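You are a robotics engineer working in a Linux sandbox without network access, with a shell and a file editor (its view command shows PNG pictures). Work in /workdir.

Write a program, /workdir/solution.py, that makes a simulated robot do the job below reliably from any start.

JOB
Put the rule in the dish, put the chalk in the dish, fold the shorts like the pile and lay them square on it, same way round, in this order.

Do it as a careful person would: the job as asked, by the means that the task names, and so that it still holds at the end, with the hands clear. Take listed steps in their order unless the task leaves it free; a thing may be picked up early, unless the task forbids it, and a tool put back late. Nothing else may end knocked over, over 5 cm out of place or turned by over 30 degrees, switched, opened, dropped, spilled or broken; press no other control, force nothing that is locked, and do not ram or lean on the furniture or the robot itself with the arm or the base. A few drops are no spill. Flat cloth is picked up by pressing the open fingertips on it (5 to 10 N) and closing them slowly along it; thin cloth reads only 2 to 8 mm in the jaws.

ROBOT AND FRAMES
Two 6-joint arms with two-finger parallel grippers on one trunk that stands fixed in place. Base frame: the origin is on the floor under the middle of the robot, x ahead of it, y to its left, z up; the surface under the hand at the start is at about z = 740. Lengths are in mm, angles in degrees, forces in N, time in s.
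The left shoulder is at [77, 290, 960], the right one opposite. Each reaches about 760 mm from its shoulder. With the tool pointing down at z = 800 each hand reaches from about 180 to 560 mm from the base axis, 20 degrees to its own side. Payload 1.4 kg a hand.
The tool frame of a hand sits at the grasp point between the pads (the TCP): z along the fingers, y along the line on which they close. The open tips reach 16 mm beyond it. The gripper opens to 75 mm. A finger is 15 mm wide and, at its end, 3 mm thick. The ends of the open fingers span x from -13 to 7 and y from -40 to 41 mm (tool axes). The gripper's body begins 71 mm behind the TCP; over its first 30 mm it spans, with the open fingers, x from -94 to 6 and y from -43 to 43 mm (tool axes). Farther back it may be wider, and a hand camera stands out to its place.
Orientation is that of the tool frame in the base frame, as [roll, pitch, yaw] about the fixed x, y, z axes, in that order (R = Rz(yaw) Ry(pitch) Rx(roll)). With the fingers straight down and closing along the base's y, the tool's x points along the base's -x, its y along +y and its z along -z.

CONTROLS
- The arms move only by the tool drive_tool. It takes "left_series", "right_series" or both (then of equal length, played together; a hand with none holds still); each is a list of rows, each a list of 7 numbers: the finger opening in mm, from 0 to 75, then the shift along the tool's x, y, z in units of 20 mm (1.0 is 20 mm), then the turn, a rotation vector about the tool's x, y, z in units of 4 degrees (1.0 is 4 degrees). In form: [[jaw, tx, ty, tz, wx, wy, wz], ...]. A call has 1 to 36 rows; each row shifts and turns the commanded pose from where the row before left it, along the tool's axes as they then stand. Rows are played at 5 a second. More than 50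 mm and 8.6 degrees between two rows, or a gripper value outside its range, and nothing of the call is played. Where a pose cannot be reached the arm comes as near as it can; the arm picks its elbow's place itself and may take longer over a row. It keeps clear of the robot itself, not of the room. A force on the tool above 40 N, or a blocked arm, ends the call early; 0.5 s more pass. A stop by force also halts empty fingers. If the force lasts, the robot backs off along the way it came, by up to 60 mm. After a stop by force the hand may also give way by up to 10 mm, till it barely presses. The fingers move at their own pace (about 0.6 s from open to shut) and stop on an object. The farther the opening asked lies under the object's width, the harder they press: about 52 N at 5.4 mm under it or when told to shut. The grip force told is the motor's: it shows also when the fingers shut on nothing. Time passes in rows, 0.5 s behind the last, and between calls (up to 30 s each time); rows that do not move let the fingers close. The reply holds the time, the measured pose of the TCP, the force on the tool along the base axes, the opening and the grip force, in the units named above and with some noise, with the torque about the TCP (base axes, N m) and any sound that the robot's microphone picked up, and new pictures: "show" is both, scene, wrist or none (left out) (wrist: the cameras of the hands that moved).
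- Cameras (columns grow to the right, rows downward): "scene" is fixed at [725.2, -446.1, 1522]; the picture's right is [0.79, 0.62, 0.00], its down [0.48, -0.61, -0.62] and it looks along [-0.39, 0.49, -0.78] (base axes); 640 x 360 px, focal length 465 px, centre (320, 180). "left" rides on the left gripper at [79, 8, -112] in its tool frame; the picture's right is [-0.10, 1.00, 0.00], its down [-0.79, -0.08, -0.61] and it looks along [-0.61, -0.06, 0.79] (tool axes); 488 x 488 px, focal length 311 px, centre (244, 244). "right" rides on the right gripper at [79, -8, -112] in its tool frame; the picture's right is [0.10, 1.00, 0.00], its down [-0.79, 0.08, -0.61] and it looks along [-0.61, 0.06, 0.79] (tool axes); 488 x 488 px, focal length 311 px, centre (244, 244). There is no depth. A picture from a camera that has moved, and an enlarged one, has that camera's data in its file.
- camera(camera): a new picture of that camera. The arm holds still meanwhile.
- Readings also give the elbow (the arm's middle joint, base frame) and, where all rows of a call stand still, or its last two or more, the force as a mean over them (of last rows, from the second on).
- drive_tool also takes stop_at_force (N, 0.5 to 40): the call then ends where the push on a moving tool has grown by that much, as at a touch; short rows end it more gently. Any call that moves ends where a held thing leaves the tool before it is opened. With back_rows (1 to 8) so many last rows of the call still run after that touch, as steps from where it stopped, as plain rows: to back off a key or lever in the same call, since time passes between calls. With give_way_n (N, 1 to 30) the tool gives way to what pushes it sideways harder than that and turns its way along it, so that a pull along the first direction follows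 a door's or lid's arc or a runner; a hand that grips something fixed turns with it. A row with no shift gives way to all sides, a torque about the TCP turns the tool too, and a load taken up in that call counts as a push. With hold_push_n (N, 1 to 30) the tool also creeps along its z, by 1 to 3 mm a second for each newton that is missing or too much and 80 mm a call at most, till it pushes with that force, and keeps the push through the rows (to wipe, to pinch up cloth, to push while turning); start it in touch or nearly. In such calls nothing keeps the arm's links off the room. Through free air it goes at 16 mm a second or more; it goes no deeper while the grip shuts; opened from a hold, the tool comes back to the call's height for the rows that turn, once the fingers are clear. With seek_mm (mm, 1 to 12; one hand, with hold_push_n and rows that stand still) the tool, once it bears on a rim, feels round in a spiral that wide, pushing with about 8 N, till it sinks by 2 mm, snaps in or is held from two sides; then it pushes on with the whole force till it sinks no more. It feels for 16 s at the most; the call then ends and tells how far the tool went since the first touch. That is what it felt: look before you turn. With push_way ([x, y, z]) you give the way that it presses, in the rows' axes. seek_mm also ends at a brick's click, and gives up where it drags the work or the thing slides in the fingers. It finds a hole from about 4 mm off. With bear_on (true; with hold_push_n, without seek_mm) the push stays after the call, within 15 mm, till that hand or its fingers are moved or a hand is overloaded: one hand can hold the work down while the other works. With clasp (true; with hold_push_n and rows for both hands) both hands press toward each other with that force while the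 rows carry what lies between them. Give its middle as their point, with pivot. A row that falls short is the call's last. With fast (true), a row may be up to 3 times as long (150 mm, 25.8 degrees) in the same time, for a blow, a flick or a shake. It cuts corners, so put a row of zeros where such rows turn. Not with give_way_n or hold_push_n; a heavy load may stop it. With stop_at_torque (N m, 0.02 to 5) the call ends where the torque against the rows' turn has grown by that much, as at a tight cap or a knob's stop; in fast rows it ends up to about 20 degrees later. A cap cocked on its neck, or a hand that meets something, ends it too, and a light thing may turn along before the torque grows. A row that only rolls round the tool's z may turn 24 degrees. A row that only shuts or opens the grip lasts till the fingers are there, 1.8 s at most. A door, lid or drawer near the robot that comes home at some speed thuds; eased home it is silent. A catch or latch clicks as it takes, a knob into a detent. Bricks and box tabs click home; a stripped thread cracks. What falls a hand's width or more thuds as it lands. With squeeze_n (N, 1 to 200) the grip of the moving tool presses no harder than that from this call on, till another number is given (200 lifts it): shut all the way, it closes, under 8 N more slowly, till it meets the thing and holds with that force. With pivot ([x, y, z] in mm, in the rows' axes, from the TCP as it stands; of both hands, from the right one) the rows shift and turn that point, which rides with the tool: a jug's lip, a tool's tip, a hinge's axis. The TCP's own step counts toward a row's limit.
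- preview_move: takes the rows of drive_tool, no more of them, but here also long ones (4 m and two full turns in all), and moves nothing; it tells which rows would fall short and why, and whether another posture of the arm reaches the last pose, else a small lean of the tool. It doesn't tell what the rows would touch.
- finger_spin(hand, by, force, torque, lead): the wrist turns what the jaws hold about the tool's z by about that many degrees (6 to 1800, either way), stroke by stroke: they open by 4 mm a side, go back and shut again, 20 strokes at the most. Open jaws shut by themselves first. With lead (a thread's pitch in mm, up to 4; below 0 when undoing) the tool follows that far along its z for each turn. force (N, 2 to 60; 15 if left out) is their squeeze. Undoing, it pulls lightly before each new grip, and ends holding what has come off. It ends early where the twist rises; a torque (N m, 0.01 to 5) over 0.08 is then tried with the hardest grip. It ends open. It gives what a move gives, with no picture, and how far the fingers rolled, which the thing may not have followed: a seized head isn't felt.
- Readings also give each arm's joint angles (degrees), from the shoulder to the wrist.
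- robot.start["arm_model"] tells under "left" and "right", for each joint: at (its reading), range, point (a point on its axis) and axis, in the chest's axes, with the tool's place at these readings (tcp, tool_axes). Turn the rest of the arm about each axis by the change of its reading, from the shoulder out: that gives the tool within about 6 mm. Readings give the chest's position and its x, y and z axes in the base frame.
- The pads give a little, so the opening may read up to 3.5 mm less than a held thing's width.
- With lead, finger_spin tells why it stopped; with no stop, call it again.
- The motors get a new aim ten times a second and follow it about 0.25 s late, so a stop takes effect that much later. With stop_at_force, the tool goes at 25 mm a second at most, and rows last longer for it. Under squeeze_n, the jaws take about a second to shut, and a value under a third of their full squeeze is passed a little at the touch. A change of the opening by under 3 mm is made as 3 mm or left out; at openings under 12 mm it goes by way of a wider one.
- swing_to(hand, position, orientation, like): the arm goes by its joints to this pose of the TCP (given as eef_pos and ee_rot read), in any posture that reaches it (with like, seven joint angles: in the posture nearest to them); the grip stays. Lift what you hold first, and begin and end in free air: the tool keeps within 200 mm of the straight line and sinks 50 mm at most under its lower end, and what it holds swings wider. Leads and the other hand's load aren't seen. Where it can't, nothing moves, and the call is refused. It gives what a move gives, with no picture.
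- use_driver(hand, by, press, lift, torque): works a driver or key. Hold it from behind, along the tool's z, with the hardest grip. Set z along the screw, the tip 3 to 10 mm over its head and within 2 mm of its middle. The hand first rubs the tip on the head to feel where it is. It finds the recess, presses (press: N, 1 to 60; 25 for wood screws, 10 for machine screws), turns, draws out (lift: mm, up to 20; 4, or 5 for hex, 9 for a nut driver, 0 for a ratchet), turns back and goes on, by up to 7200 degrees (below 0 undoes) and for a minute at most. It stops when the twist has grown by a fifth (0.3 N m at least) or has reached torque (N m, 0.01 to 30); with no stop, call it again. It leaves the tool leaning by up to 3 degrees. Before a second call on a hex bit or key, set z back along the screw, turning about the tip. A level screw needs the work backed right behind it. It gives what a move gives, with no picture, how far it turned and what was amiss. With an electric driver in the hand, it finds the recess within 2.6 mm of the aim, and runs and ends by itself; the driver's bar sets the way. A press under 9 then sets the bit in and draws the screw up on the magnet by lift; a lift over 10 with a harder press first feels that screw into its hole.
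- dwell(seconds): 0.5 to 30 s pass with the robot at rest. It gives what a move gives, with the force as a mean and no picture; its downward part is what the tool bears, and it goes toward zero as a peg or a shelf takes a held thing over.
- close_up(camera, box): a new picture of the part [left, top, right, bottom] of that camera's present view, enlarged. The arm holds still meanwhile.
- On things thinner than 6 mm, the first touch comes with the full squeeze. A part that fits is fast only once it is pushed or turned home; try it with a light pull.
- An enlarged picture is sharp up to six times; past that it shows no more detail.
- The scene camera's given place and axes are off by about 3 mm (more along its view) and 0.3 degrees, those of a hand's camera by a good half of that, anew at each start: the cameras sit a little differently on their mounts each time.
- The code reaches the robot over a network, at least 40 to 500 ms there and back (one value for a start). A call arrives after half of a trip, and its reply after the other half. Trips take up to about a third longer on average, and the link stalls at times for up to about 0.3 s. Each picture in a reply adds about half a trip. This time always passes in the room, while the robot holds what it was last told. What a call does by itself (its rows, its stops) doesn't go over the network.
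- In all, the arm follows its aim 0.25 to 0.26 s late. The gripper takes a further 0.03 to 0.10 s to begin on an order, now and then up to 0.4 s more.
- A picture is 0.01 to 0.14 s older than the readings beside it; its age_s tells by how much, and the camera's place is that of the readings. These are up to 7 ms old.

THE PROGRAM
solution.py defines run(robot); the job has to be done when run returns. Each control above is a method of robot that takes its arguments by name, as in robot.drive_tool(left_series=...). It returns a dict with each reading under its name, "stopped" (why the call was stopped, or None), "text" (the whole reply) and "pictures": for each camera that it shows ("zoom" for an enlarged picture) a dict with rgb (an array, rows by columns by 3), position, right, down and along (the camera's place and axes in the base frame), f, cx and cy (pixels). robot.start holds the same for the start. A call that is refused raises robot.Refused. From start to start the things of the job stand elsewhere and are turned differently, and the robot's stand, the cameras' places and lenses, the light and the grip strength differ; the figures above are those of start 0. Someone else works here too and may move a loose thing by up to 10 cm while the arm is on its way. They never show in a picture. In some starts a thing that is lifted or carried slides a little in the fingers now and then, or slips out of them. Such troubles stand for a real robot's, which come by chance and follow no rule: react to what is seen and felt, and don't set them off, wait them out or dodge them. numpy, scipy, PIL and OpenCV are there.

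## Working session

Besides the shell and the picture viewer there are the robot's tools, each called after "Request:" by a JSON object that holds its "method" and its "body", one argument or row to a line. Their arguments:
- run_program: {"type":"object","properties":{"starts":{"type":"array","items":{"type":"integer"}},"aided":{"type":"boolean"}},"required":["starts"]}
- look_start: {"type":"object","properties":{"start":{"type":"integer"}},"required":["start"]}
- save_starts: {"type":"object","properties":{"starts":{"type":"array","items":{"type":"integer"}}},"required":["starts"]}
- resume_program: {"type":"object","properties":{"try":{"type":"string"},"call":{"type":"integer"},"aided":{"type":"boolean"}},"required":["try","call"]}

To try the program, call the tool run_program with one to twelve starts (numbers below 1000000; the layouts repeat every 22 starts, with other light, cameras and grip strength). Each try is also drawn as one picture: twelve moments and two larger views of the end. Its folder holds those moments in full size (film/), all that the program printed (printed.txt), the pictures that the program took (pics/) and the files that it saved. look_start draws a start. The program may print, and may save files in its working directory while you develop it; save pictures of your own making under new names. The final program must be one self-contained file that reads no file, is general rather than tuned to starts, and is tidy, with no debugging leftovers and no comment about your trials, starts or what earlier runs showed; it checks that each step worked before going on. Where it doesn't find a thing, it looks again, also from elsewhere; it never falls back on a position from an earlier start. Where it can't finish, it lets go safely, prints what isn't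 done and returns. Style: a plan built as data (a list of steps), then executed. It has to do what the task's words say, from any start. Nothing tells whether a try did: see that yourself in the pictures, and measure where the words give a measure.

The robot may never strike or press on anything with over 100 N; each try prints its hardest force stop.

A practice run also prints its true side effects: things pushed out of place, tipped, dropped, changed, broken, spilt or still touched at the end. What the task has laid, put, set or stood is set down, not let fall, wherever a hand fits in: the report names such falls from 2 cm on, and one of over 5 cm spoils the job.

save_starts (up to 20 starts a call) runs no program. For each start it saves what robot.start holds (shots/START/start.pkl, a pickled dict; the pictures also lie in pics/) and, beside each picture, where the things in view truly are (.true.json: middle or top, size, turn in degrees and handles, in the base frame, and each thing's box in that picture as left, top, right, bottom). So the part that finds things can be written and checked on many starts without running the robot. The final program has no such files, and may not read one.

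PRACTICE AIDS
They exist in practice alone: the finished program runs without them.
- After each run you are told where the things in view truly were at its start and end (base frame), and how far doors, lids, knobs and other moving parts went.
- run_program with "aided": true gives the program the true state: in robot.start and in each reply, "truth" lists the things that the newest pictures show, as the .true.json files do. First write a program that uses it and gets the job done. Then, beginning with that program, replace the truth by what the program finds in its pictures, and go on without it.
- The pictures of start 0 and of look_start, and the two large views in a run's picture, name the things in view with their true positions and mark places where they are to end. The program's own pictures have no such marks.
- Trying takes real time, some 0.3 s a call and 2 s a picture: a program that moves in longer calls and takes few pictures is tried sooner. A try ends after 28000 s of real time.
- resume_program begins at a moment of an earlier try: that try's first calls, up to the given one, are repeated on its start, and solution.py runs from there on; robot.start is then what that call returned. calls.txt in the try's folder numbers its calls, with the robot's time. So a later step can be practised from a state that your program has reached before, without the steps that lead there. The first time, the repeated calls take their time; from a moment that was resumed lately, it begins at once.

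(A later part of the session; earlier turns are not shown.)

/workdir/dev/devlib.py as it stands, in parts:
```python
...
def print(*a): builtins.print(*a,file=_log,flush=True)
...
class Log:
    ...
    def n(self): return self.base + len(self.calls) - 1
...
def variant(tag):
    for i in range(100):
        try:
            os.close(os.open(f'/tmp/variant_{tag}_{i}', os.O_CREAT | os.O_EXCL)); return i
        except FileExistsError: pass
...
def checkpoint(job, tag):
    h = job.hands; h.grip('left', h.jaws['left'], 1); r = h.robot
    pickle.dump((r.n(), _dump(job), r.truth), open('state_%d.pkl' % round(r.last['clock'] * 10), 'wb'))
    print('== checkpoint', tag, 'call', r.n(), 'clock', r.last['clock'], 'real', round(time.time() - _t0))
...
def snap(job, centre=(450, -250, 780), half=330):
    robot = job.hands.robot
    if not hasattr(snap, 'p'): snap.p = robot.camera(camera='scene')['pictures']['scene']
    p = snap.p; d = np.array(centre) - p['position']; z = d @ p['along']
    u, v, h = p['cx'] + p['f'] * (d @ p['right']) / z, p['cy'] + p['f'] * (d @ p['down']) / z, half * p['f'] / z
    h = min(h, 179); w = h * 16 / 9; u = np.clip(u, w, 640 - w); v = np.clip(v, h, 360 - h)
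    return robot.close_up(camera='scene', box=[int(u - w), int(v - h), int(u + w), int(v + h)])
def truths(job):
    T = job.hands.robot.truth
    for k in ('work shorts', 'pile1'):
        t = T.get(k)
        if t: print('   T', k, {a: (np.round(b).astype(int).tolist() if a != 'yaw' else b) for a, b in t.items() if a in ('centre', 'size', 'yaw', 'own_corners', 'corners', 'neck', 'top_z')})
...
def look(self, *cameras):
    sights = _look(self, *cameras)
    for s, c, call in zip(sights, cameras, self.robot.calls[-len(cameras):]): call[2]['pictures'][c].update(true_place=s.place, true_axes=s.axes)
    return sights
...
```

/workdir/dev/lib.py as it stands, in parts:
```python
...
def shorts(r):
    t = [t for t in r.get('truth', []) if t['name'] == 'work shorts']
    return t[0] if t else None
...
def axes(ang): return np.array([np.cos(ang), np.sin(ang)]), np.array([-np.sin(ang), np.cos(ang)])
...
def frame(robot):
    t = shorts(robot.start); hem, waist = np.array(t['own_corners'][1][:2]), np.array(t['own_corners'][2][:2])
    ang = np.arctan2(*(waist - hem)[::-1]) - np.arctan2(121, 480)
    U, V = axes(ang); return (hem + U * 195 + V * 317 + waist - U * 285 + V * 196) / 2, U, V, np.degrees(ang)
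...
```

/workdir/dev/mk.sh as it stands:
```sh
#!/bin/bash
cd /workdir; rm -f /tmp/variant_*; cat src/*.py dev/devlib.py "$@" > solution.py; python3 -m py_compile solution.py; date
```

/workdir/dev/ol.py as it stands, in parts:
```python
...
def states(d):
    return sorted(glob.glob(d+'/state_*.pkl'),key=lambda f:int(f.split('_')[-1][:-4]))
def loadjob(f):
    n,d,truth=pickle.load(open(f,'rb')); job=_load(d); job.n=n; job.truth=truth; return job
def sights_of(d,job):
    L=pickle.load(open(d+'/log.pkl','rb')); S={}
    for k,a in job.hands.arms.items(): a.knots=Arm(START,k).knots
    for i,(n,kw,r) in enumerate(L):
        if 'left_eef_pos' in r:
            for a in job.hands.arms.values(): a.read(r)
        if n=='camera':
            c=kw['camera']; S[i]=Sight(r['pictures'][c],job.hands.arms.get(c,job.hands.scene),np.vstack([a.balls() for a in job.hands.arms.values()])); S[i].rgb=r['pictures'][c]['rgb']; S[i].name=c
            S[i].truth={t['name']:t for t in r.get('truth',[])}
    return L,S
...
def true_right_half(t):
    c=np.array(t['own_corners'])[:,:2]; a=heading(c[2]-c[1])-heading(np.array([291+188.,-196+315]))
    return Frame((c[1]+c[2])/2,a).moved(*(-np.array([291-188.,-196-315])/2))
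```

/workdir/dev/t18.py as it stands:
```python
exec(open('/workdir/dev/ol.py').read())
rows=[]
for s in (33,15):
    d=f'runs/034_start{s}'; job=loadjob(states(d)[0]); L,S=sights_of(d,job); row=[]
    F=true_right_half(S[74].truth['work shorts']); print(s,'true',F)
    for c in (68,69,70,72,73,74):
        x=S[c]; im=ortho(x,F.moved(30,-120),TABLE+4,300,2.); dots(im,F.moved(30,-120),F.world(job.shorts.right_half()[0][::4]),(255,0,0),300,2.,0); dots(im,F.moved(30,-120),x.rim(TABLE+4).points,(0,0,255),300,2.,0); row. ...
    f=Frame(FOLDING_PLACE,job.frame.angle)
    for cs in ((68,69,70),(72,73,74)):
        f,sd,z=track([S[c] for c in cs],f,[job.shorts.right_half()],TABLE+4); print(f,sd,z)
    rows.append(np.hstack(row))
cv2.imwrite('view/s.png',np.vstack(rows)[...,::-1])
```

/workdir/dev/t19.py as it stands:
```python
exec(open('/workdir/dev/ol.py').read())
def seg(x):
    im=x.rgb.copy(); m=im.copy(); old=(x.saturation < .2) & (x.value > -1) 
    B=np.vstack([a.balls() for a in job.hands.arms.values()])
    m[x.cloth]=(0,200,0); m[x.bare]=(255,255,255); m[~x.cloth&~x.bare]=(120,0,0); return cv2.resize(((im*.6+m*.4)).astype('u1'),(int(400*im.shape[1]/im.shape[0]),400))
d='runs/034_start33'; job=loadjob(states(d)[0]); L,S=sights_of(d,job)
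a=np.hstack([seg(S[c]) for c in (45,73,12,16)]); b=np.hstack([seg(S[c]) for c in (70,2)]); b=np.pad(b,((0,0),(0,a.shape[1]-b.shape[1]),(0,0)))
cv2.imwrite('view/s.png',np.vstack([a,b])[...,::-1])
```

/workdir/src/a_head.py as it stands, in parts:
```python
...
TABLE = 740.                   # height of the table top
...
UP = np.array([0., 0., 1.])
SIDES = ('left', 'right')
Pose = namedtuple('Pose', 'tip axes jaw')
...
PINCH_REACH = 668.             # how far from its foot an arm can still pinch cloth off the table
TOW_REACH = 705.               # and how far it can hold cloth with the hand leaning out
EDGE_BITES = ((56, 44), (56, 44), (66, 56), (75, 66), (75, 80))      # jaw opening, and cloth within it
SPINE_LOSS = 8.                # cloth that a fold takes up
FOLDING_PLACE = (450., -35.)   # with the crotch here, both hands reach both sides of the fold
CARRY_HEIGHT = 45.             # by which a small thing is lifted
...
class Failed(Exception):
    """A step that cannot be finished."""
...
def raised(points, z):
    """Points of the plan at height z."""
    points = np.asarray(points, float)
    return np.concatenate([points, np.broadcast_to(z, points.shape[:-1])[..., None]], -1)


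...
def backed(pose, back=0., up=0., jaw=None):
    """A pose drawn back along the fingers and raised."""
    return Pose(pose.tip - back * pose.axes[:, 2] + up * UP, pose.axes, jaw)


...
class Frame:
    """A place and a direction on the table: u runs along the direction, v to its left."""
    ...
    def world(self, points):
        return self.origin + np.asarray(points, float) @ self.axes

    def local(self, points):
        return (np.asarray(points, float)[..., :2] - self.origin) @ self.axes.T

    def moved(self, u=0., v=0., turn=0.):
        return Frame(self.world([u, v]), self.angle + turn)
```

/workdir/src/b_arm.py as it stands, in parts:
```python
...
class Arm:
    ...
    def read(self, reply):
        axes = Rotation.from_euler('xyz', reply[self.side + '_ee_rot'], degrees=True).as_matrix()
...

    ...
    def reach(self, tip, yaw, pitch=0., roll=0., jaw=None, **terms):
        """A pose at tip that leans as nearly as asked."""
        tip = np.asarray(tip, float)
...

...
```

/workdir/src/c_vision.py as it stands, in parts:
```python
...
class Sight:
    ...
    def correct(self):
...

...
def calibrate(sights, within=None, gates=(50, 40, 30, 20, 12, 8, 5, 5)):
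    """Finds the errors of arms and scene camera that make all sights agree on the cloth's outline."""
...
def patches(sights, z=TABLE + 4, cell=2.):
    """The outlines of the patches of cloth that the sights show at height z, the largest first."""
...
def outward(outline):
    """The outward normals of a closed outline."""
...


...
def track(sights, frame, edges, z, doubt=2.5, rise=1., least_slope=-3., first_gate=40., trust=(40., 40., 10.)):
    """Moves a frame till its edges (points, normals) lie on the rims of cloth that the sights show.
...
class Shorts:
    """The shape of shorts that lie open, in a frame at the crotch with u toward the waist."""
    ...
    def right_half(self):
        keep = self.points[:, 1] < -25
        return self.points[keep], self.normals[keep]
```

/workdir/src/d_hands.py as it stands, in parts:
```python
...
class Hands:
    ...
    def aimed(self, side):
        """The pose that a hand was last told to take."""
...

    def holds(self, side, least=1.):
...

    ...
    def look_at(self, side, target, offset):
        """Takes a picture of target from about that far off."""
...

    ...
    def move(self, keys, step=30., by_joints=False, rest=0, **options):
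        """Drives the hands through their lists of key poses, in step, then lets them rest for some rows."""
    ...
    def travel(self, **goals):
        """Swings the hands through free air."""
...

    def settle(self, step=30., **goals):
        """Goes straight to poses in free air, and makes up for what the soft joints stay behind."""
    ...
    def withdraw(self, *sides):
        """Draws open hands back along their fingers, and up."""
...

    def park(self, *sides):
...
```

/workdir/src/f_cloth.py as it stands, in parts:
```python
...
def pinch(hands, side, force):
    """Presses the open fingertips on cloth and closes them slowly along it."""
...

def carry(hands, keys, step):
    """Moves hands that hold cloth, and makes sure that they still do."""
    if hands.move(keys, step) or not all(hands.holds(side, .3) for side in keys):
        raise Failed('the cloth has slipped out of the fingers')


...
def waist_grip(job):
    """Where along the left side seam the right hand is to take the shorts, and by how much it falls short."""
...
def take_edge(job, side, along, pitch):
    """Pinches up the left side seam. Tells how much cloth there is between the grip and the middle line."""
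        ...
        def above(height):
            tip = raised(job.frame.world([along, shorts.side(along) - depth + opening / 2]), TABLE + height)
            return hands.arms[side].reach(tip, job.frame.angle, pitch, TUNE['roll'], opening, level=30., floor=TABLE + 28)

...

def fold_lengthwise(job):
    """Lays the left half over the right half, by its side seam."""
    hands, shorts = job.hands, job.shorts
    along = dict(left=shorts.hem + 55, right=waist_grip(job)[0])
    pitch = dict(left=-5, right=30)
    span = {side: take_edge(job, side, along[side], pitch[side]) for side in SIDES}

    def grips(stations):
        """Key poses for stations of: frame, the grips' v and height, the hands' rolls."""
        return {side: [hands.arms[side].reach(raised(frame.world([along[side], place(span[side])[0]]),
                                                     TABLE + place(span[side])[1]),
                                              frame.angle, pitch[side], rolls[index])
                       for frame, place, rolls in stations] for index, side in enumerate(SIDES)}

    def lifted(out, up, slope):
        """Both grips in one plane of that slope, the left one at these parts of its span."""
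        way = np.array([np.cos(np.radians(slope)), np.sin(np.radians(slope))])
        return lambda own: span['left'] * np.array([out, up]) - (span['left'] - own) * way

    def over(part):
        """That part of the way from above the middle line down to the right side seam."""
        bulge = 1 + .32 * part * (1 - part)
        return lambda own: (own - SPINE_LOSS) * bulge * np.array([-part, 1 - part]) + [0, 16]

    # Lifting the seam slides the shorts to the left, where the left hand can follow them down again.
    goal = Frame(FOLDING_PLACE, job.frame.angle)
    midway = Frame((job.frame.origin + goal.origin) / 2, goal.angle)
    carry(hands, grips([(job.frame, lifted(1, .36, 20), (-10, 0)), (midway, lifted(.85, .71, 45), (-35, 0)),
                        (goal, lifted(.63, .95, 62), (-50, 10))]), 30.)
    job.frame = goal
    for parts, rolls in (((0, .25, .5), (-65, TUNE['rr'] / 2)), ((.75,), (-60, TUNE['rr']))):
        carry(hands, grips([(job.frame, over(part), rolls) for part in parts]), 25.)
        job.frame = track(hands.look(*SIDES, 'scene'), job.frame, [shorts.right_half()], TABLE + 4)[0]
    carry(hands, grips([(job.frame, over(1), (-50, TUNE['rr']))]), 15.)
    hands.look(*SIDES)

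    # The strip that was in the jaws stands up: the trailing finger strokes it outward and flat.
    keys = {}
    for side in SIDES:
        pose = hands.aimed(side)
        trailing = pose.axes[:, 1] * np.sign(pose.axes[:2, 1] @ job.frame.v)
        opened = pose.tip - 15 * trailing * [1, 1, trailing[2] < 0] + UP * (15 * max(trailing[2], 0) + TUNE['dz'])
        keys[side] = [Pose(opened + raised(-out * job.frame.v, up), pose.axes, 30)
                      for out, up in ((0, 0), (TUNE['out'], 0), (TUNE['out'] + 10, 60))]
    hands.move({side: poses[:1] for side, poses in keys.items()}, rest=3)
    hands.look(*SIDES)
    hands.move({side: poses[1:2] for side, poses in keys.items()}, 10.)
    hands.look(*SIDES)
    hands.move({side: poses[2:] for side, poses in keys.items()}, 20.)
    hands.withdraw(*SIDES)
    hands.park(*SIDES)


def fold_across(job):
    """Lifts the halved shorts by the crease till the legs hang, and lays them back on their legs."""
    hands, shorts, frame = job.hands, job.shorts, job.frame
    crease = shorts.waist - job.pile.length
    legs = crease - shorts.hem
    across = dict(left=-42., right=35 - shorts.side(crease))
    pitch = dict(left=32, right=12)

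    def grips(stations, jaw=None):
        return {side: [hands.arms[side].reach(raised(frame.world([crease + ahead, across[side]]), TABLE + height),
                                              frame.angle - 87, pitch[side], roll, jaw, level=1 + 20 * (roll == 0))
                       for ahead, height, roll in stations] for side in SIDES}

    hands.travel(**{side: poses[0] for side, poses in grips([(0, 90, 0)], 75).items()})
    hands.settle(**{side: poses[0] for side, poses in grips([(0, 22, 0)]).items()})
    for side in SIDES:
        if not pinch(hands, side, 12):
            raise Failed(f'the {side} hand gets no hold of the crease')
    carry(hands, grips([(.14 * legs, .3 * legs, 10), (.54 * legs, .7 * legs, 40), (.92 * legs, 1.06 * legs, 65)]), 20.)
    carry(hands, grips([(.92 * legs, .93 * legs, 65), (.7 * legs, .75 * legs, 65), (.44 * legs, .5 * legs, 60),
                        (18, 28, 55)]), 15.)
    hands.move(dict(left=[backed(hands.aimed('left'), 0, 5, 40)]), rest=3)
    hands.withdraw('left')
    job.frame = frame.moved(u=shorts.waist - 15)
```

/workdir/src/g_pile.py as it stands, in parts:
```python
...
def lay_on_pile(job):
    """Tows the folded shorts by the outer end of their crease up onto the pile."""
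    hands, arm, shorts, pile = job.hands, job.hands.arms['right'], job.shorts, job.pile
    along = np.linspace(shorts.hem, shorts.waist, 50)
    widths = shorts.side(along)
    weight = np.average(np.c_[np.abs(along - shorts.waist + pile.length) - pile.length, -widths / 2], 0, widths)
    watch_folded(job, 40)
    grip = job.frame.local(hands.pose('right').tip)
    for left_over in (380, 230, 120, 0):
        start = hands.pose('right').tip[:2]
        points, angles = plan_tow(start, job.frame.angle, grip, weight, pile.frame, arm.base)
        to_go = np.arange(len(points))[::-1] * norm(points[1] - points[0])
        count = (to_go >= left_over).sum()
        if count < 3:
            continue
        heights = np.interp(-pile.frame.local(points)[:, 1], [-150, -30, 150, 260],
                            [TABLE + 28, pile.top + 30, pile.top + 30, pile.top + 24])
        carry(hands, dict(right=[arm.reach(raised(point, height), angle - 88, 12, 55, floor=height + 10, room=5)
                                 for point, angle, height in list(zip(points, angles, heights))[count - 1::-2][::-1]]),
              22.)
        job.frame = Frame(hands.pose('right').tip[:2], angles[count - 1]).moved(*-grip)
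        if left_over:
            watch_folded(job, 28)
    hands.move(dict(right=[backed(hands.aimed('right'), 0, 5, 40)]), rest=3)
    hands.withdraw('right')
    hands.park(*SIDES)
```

View /workdir/view/s.png

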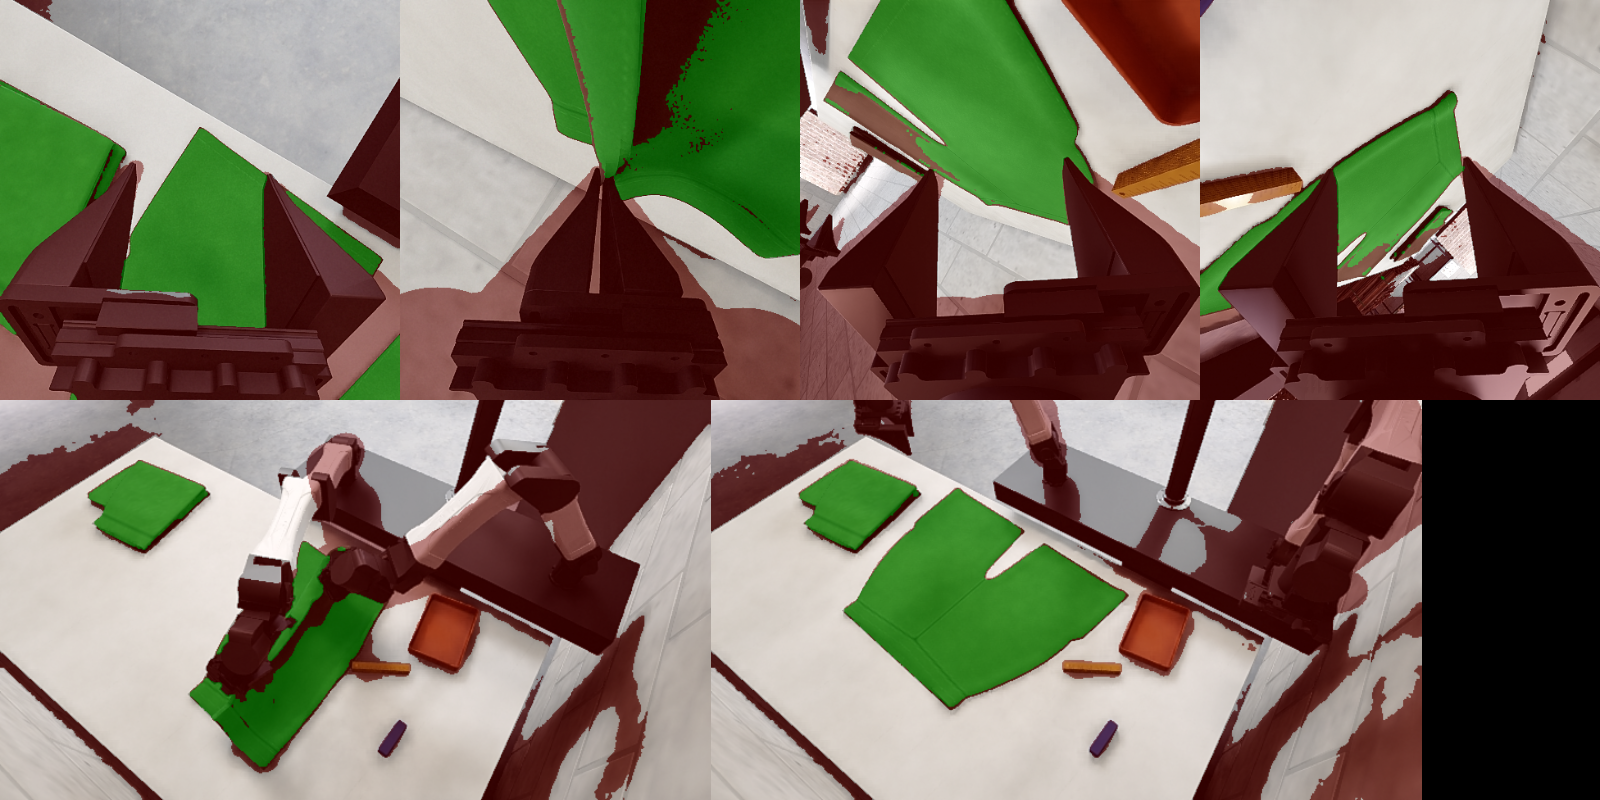

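```bash
cd /workdir && sed -i 's/a.knots=Arm(START,k).knots/a.knots=a.knots if len(a.knots)==3 else Arm(L[0][2],k).knots/' dev/ol.py && python3 dev/t19.py; cp view/s.png view/a.png; python3 dev/t18.py; python3 -c "
import cv2,numpy as np
a=cv2.imread('view/a.png')[400:];b=cv2.imread('view/s.png');cv2.imwrite('view/s.png',np.vstack([np.pad(a,((0,0),(0,200),(0,0))),b]))"
```

```text
33 true F(442.1 -31.1 -5.9)
F(446.2 -22.4 -8.5) [1.6 1.8 0.4] 744.3712790662391
F(448.1 -12.5 -9.3) [1.8 1.8 0.4] 744.4478811087189
15 true F(443.7 -24.3 -2.7)
F(444.4 -21.0 -3.1) [1.1 1.2 0.3] 744.0992114822948
F(443.0 -20.6 -2.9) [1.1 1.  0.3] 743.5922968679331
```

View /workdir/view/s.png

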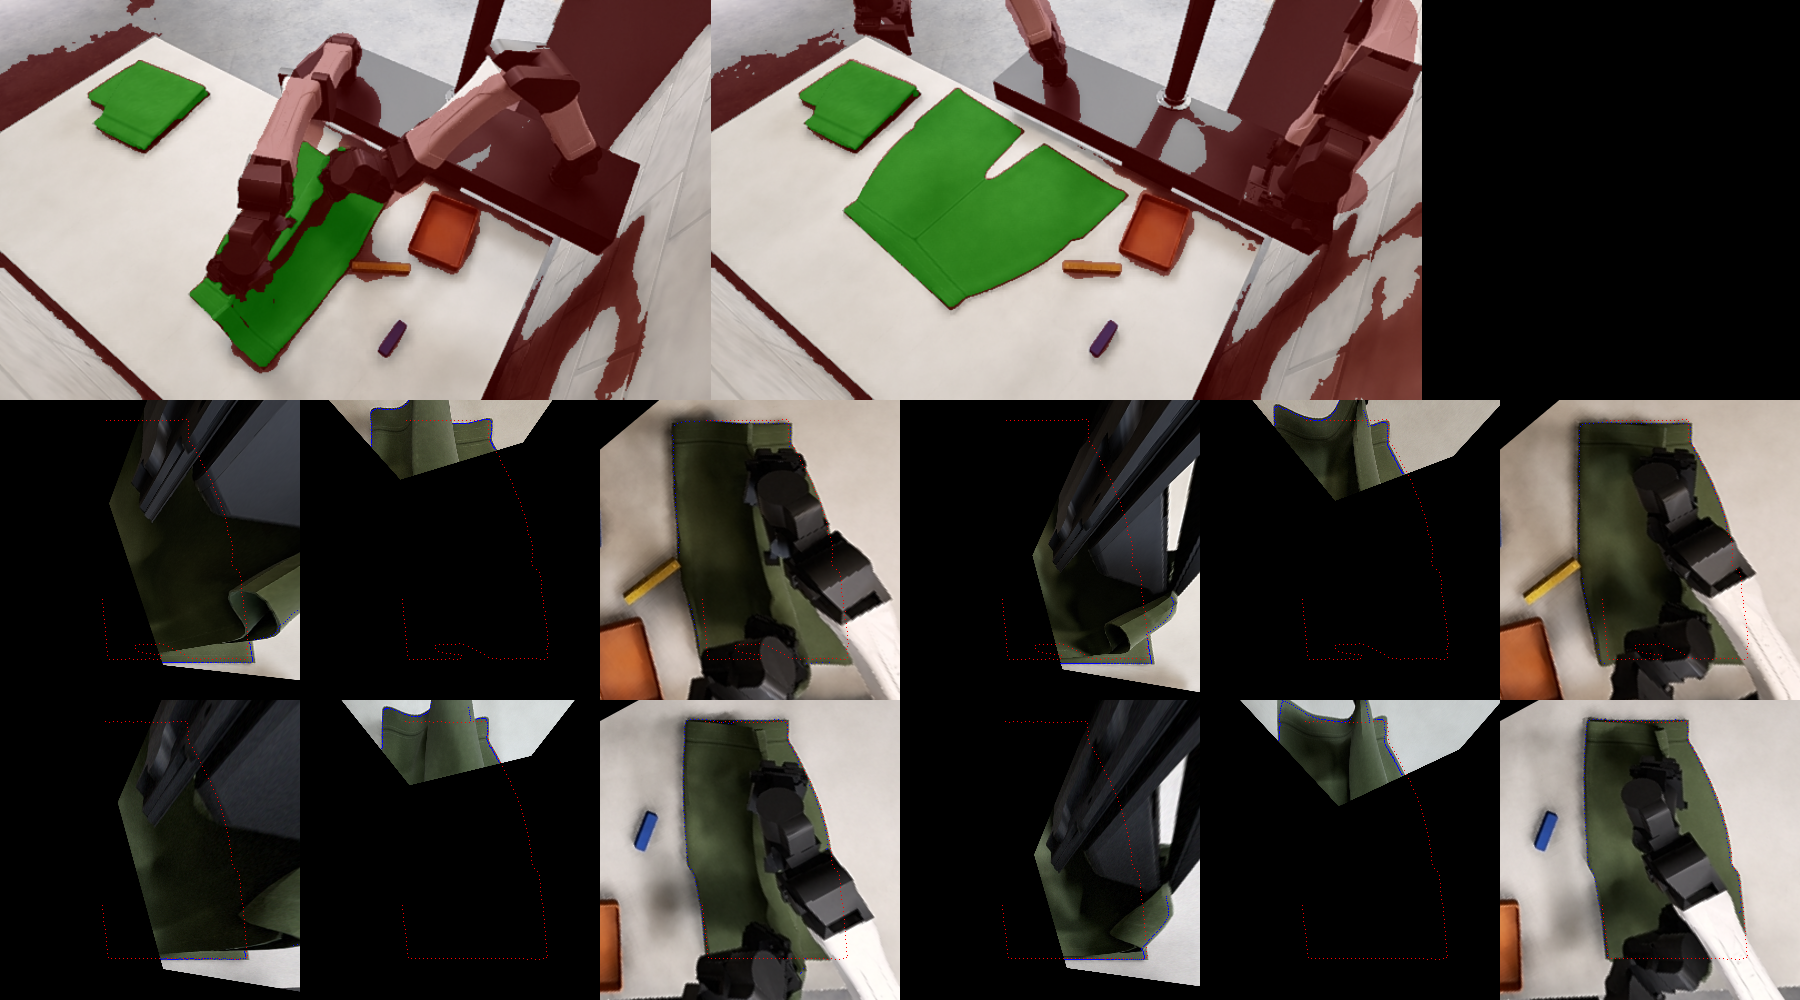

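```bash
cd /workdir && sed -i 's/keep = self.points\[:, 1\] < -25/keep = self.points[:, 1] < -110/' src/c_vision.py && cat > dev/t18.py <<'E'
exec(open('/workdir/dev/ol.py').read())
for s in (33,15,3,46):
    d=f'runs/034_start{s}'; job=loadjob(states(d)[0]); L,S=sights_of(d,job); row=[]
    F=true_right_half(S[74].truth['work shorts']); print(s,'true',F, 'open: est',job.frame,'true',true_right_half(job.truth['work shorts']))
    for use in ((0,1,2),(0,1)):
      f=Frame(FOLDING_PLACE,job.frame.angle)
      for cs in ((68,69,70),(72,73,74)):
        f,sd,z=track([S[cs[k]] for k in use],f,[job.shorts.right_half()],TABLE+4); print('   ',use,f,sd,round(z), (F.local(f.world([[-130,-300],[215,-220]]))-[[-130,-300],[215,-220]]).round().tolist())
    old=job.shorts; 
    for a in [*job.hands.arms.values(),job.hands.scene]: a.error[:]=0
    X=[S[c] for c in S if c<49]
    for x in X: x.correct()
    calibrate(X[:-4]); tree=cKDTree(patches(X)[0]); calibrate(X, lambda points: tree.query(points)[0] < 15, (12, 8, 5, 5)); n=Shorts(patches(X)[0]); print('    new',n.frame,n.waist,n.hem,n.width,'old',old.waist,old.hem,old.width)
E
python3 dev/t18.py
```

```text
33 true F(442.1 -31.1 -5.9) open: est F(361.9 -313.5 -5.3) true F(367.9 -307.5 -5.0)
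    (0, 1, 2) F(434.4 -34.5 -6.0) [1.3 1.5 0.3] 745 [[-7.0, -4.0], [-7.0, -4.0]]
    (0, 1, 2) F(431.4 -29.9 -5.6) [1.2 1.3 0.3] 744 [[-9.0, -1.0], [-10.0, 1.0]]
    (0, 1) F(433.8 -35.2 -5.8) [1.3 1.5 0.3] 745 [[-7.0, -5.0], [-8.0, -5.0]]
    (0, 1) F(450.1 -11.2 -9.6) [2.7 2.6 0.6] 744 [[-13.0, 30.0], [-9.0, 7.0]]
    new F(361.8 -313.3 -5.3) 289.86253032714615 -185.04262604447018 316.78418544512016 old 288.27425435025236 -186.38117187999435 316.3858191480756
15 true F(443.7 -24.3 -2.7) open: est F(420.8 -255.7 -4.9) true F(418.4 -257.9 -5.1)
    (0, 1, 2) F(443.9 -21.4 -2.9) [1.4 1.6 0.4] 744 [[-1.0, 3.0], [-1.0, 2.0]]
    (0, 1, 2) F(441.9 -21.1 -2.6) [1.2 1.3 0.3] 743 [[-1.0, 3.0], [-1.0, 4.0]]
    (0, 1) F(442.9 -22.6 -2.7) [1.5 2.2 0.4] 744 [[-1.0, 2.0], [-1.0, 2.0]]
    (0, 1) F(441.4 -18.0 -2.5) [1.4 2.  0.4] 744 [[-1.0, 6.0], [-2.0, 7.0]]
    new F(419.9 -256.5 -5.0) 287.6118195665304 -185.78284987897516 316.61875072630795 old 285.8104837323085 -185.7014211676641 315.28090629898054
3 true F(449.9 -17.6 -3.1) open: est F(367.9 -310.6 -5.1) true F(368.4 -307.9 -5.1)
    (0, 1, 2) F(446.4 -19.5 -3.4) [1.1 1.3 0.3] 744 [[-5.0, -1.0], [-4.0, -3.0]]
    (0, 1, 2) F(443.5 -18.9 -3.2) [1.  1.2 0.3] 744 [[-7.0, -1.0], [-7.0, -2.0]]
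    (0, 1) F(445.5 -20.6 -3.2) [1.2 1.5 0.3] 744 [[-5.0, -3.0], [-5.0, -4.0]]
    (0, 1) F(443.1 -19.4 -3.1) [1.1 1.2 0.3] 744 [[-7.0, -2.0], [-7.0, -2.0]]
    new F(365.9 -310.5 -5.1) 288.8775060648652 -187.01859216994407 314.6090165695915 old 286.37568430067574 -187.06386356538843 314.50873336194906
46 true F(444.0 -29.9 -4.2) open: est F(416.7 -258.0 -5.2) true F(418.4 -257.9 -5.1)
    (0, 1, 2) F(440.9 -30.9 -4.3) [1.2 1.7 0.3] 744 [[-3.0, -1.0], [-3.0, -1.0]]
    (0, 1, 2) F(440.1 -30.1 -4.3) [1.3 1.7 0.3] 744 [[-4.0, -0.0], [-4.0, -1.0]]
    (0, 1) F(439.9 -32.8 -4.0) [1.4 2.1 0.4] 744 [[-3.0, -4.0], [-3.0, -3.0]]
    (0, 1) F(437.8 -33.1 -3.7) [1.4 1.9 0.4] 744 [[-3.0, -5.0], [-4.0, -2.0]]
    new F(415.9 -258.4 -5.1) 289.7978910751182 -185.2291342722149 316.8520076988021 old 288.7263066060157 -185.26842304374117 316.9878301500598
```

```bash
cd /workdir && python3 - <<'E'
p='src/f_cloth.py'; s=open(p).read()
a=s.index('def fold_lengthwise'); b=s.index('def fold_across')
s=s[:a]+'''def fold_lengthwise(job):
    """Lays the left half over the right half, by its side seam."""
    hands, shorts = job.hands, job.shorts
    along = dict(left=shorts.hem + 55, right=waist_grip(job)[0])
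    pitch = dict(left=-5, right=30)
    span = {side: take_edge(job, side, along[side], pitch[side]) for side in SIDES}

    def grips(frame, places, rolls):
        """The poses of both hands, at places (shift along the seam, v, height) in a frame."""
        return {side: hands.arms[side].reach(raised(frame.world([along[side] + places[side][0], places[side][1]]),
                                                    TABLE + places[side][2]), frame.angle, pitch[side], roll)
                for side, roll in zip(SIDES, rolls)}

    def lifted(out, up, slope):
        """Both grips in one plane of that slope, the left one at these parts of its span."""
        way = np.array([0, np.cos(np.radians(slope)), np.sin(np.radians(slope))])
        return {side: span['left'] * np.array([0, out, up]) - (span['left'] - span[side]) * way for side in SIDES}

    def over(part):
        """That part of the way from above the middle line down to the right side seam."""
        arc = (1 + TUNE['bulge'] * part * (1 - part)) * np.array([0, -part, 1 - part])
        return {side: (span[side] - 8) * arc + part * np.array(TUNE[side]) + 20 * UP for side in SIDES}

    # Lifting the seam slides the shorts to the left, where the left hand can follow them down again.
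    goal = Frame(FOLDING_PLACE, job.frame.angle)
    midway = Frame((job.frame.origin + goal.origin) / 2, goal.angle)
    carry(hands, [grips(job.frame, lifted(1, .36, 20), (-10, 0)), grips(midway, lifted(.85, .71, 45), (-35, 0)),
                  grips(goal, lifted(.63, .95, 62), (-50, 10))], 30.)
    carry(hands, [grips(goal, over(part), (-65, TUNE['rr'] / 2)) for part in (0, .25, .5)], 25.)
    job.frame = track(hands.look(*SIDES, 'scene'), goal, [shorts.right_half()], TABLE + 4)[0]
    landing = grips(job.frame, over(1), (-50, TUNE['rr']))
    carry(hands, [grips(job.frame, over(.75), (-60, TUNE['rr'])), landing], 15.)
    hands.settle(**landing)
    hands.look(*SIDES)

    # The strip that was in the jaws stands up: the open fingers stroke it outward and flat.
    opened = {side: Pose(raised(pose.tip[:2], TABLE + TUNE['h'] + 15 * abs(pose.axes[2, 1])), pose.axes, 30)
              for side, pose in landing.items()}
    hands.settle(**opened)
    hands.look(*SIDES)
    hands.move({side: [pose._replace(tip=pose.tip + raised(-out * job.frame.v, up)) for out, up in ((70, 0), (80, 30))]
                for side, pose in opened.items()}, 12.)
    hands.withdraw(*SIDES)
    hands.park(*SIDES)


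def locate_halved(job):
    """Finds where the halved shorts lie, and makes sure that they are halved."""
    hands, shorts = job.hands, job.shorts
    sights = []
    for side, target, offset in (('right', [-120, -260], [60, 0]), ('right', [220, -170], [-120, -20]),
                                 ('left', [180, -20], [-100, 20]), ('left', [-100, -40], [40, 20])):
        sights += hands.look_at(side, raised(job.frame.world(target), TABLE), raised(offset @ job.frame.axes, 340))
        if target[0] * (side == 'right' or -1) > 0:
            hands.park(side)
    job.frame = track(sights, job.frame, [shorts.right_half()], TABLE + 4, first_gate=90)[0]
    outline = job.frame.local(patches(sights, TABLE + 8)[0])
    print('halved', outline.min(0), outline.max(0), [np.median(outline[(outward(outline)[:, 1] > .9) & (abs(outline[:, 0] - u) < 30), 1]) for u in (40, 140, 240)])


'''+s[b:]
s=s.replace('''def carry(hands, keys, step):
    """Moves hands that hold cloth, and makes sure that they still do."""
    if hands.move(keys, step) or not all(hands.holds(side, .3) for side in keys):''','''def carry(hands, stations, step):
    """Moves hands that hold cloth through stations (a pose for each), and makes sure that they still do."""
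    keys = {side: [station[side] for station in stations] for side in stations[0]}
    if hands.move(keys, step) or not all(hands.holds(side, .3) for side in keys):''')
a=s.index('    def grips(stations, jaw=None):')
s=s[:a]+'''    def grips(ahead, height, roll, jaw=None):
        return {side: hands.arms[side].reach(raised(frame.world([crease + ahead, across[side]]), TABLE + height),
                                             frame.angle - 87, pitch[side], roll, jaw, level=1 + 20 * (roll == 0))
                for side in SIDES}

    hands.travel(**grips(0, 90, 0, 75))
    hands.settle(**grips(0, 28, 0))
    for side in SIDES:
        if not pinch(hands, side, 12):
            raise Failed(f'the {side} hand gets no hold of the crease')
    snap(job, (480, -170, 750), 200); truths(job)
    carry(hands, [grips(ahead * legs, height * legs, roll)
                  for ahead, height, roll in ((.14, .3, 10), (.54, .7, 40), (.92, 1.06, 65))], 20.)
    snap(job, (480, -170, 800), 200); truths(job)
    carry(hands, [grips(ahead * legs, height * legs, roll)
                  for ahead, height, roll in ((.92, .93, 65), (.7, .75, 65), (.44, .5, 60), (.09, .14, 55))], 15.)
    hands.move(dict(left=[backed(hands.aimed('left'), 0, 5, 40)]), rest=3)
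    hands.withdraw('left')
    job.frame = frame.moved(u=shorts.waist - 15)
'''
s=s.replace("across = dict(left=-42., right=35 - shorts.side(crease))","across = dict(left=-42., right=42 - shorts.side(crease))")
s=s.replace("TUNE['roll']","-2")
open(p,'w').write(s)
p='src/g_pile.py'; s=open(p).read()
s=s.replace("""        carry(hands, dict(right=[arm.reach(raised(point, height), angle - 88, 12, 55, floor=height + 10, room=5)
                                 for point, angle, height in list(zip(points, angles, heights))[count - 1::-2][::-1]]),
              22.)""","""        carry(hands, [dict(right=arm.reach(raised(point, height), angle - 88, 12, 55, floor=height + 10, room=5))
                      for point, angle, height in list(zip(points, angles, heights))[count - 1::-2][::-1]], 22.)""")
open(p,'w').write(s)
p='src/a_head.py'; s=open(p).read()
s=s.replace("SPINE_LOSS = 8.                # cloth that a fold takes up\n","").replace("TOW_REACH = 705. ","TOW_REACH = 695. ")
open(p,'w').write(s)
E
cat >> dev/devlib.py <<'E'
def report1(job):
    c = np.array(job.hands.robot.truth['work shorts']['own_corners']); f = job.frame
    print('S1 result hem', f.local(c[0]) - f.local(c[1]), 'waist', f.local(c[3]) - f.local(c[2]), 'z', c[:, 2], 'top', job.hands.robot.truth['work shorts']['top_z'])
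def report3(job):
    T = job.hands.robot.truth; t, p = T['work shorts'], T['pile1']; f = Frame(p['centre'][:2], p['yaw'] + 90).moved(139, 158.5)
    print('RESULT pile est', f.local(job.pile.frame.origin), round(job.pile.frame.angle - f.angle, 1), 'corners', f.local(np.array(t['corners'])).round().tolist(), 'own', f.local(np.array(t['own_corners'] + [t['neck']])).round().tolist(), 'top', t['top_z'])
E
cat > dev/e17.py <<'E'
TUNE = dict(bulge=.4, left=(-3, -6, 0), right=(9, -12, 0), rr=-30, h=26)
def body(job):
    k = variant('a'); TUNE.update([dict(), dict(rr=30)][k % 2]); print(TUNE)
    steps = [('survey', survey), ('S1', fold_lengthwise), ('halved', locate_halved), ('pile', measure_pile), ('S2', fold_across), ('S3', lay_on_pile)]
    for k in range(getattr(job, 'done', 0), min(len(steps), STOP)):
        name, f = steps[k]; f(job); job.done = k + 1
        if name[0] == 'S': snap(job, (480, -170, 750) if name != 'S3' else (*job.pile.frame.world([-130, -150]), 780), 200)
        if name == 'S1': report1(job)
        if name == 'S2': truths(job)
        if name == 'S3':
            for off in ([-130, 30, 380], [60, 200, 300]): job.hands.look_at('right', raised(job.pile.frame.world([-130, -150]), 780), off)
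            report3(job)
        print(name, job.frame, job.pile and job.pile[:3]); checkpoint(job, name)
STOP = 9
E
dev/mk.sh dev/e17.py
```

```text
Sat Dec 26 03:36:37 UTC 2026
```

Request:
{"method": "run_program", "body": {
  "starts": [15,46,3,33],
  "aided": true
}}

```text
start 15: the program ran to its end; ended at 296 s after 154 calls; force stops 0; side effects: none; picture: runs/035_start15/film.png
truly, at the start (base frame, mm): rule middle [545.0, 255.0, 751.0], turned 124.0 degrees; crew dish top [301.0, 183.0, 744.0], turned -90.0 degrees; chalk middle [520.0, 63.0, 751.0], turned -24.0 degrees; work shorts middle [468.0, -260.0, 743.0], its own corners (two of the hem, then the upper outer ends) [[259.0, 77.0, 746.0], [203.0, -555.0, 746.0], [691.0, -479.0, 747.0], [725.0, -87.0, 751.0]], the middle of its top edge [709.0, -281.0, 742.0], 100% lying open; dish middle [301.0, 183.0, 754.0], turned -90.0 degrees
truly, at the end (base frame, mm): rule middle [545.0, 255.0, 751.0], turned 124.0 degrees; crew dish top [301.0, 183.0, 744.0], turned -90.0 degrees; chalk middle [520.0, 63.0, 751.0], turned -24.0 degrees; work shorts middle [421.0, -751.0, 782.0], its own corners (two of the hem, then the upper outer ends) [[500.0, -884.0, 773.0], [516.0, -911.0, 771.0], [582.0, -801.0, 773.0], [573.0, -798.0, 796.0]], the middle of its top edge [565.0, -607.0, 780.0], 31% lying open; folded shorts middle [430.0, -796.0, 764.0], turned -89.0 degrees; folded shorts middle [410.0, -799.0, 748.0], turned -92.0 degrees; dish middle [301.0, 183.0, 754.0], turned -90.0 degrees

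start 46: the program ran to its end; ended at 308 s after 154 calls; force stops 0; side effects: none; picture: runs/035_start46/film.png
truly, at the start (base frame, mm): rule middle [495.0, 193.0, 751.0], turned -60.0 degrees; crew dish top [293.0, 205.0, 744.0], turned -95.0 degrees; chalk middle [626.0, 181.0, 751.0], turned 99.0 degrees; work shorts middle [468.0, -260.0, 743.0], its own corners (two of the hem, then the upper outer ends) [[259.0, 77.0, 746.0], [203.0, -555.0, 746.0], [691.0, -479.0, 747.0], [725.0, -87.0, 751.0]], the middle of its top edge [709.0, -281.0, 742.0], 100% lying open; dish middle [293.0, 205.0, 754.0], turned -95.0 degrees
truly, at the end (base frame, mm): rule middle [495.0, 193.0, 751.0], turned -60.0 degrees; crew dish top [293.0, 205.0, 744.0], turned -95.0 degrees; chalk middle [626.0, 181.0, 751.0], turned 99.0 degrees; work shorts middle [464.0, -721.0, 783.0], its own corners (two of the hem, then the upper outer ends) [[530.0, -802.0, 775.0], [560.0, -867.0, 773.0], [629.0, -757.0, 771.0], [623.0, -756.0, 790.0]], the middle of its top edge [601.0, -567.0, 786.0], 30% lying open; folded shorts middle [474.0, -754.0, 764.0], turned -83.0 degrees; folded shorts middle [456.0, -753.0, 748.0], turned -86.0 degrees; dish middle [293.0, 205.0, 754.0], turned -95.0 degrees

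start 3: the program ran to its end; ended at 302 s after 155 calls; force stops 0; side effects: none; picture: runs/035_start3/film.png
truly, at the start (base frame, mm): rule middle [464.0, 37.0, 751.0], turned 145.0 degrees; crew dish top [281.0, 158.0, 744.0], turned -112.0 degrees; chalk middle [546.0, 201.0, 751.0], turned -170.0 degrees; work shorts middle [418.0, -310.0, 743.0], its own corners (two of the hem, then the upper outer ends) [[209.0, 27.0, 746.0], [153.0, -605.0, 746.0], [641.0, -529.0, 747.0], [675.0, -137.0, 751.0]], the middle of its top edge [659.0, -331.0, 742.0], 100% lying open; dish middle [281.0, 158.0, 754.0], turned -112.0 degrees
truly, at the end (base frame, mm): rule middle [464.0, 37.0, 751.0], turned 145.0 degrees; crew dish top [281.0, 158.0, 744.0], turned -112.0 degrees; chalk middle [546.0, 201.0, 751.0], turned -170.0 degrees; work shorts middle [406.0, -770.0, 782.0], its own corners (two of the hem, then the upper outer ends) [[480.0, -926.0, 774.0], [499.0, -930.0, 778.0], [564.0, -806.0, 772.0], [555.0, -812.0, 795.0]], the middle of its top edge [537.0, -617.0, 780.0], 30% lying open; folded shorts middle [413.0, -812.0, 764.0], turned -85.0 degrees; folded shorts middle [395.0, -812.0, 748.0], turned -87.0 degrees; dish middle [281.0, 158.0, 754.0], turned -112.0 degrees

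start 33: the program ran to its end; ended at 272 s after 155 calls; force stops 0; side effects: none; picture: runs/035_start33/film.png
truly, at the start (base frame, mm): rule middle [431.0, 55.0, 751.0], turned -59.0 degrees; crew dish top [268.0, 128.0, 744.0], turned -81.0 degrees; chalk middle [546.0, 156.0, 751.0], turned 177.0 degrees; work shorts middle [418.0, -310.0, 743.0], its own corners (two of the hem, then the upper outer ends) [[209.0, 27.0, 746.0], [153.0, -605.0, 746.0], [641.0, -528.0, 747.0], [675.0, -137.0, 751.0]], the middle of its top edge [659.0, -331.0, 742.0], 100% lying open; dish middle [268.0, 128.0, 754.0], turned -81.0 degrees
truly, at the end (base frame, mm): rule middle [431.0, 55.0, 751.0], turned -59.0 degrees; crew dish top [268.0, 128.0, 744.0], turned -81.0 degrees; chalk middle [546.0, 156.0, 751.0], turned 177.0 degrees; work shorts middle [396.0, -797.0, 781.0], its own corners (two of the hem, then the upper outer ends) [[472.0, -942.0, 769.0], [487.0, -954.0, 776.0], [548.0, -838.0, 753.0], [549.0, -856.0, 781.0]], the middle of its top edge [541.0, -662.0, 777.0], 30% lying open; folded shorts middle [382.0, -818.0, 764.0], turned -83.0 degrees; folded shorts middle [364.0, -818.0, 748.0], turned -86.0 degrees; dish middle [268.0, 128.0, 754.0], turned -81.0 degrees
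```

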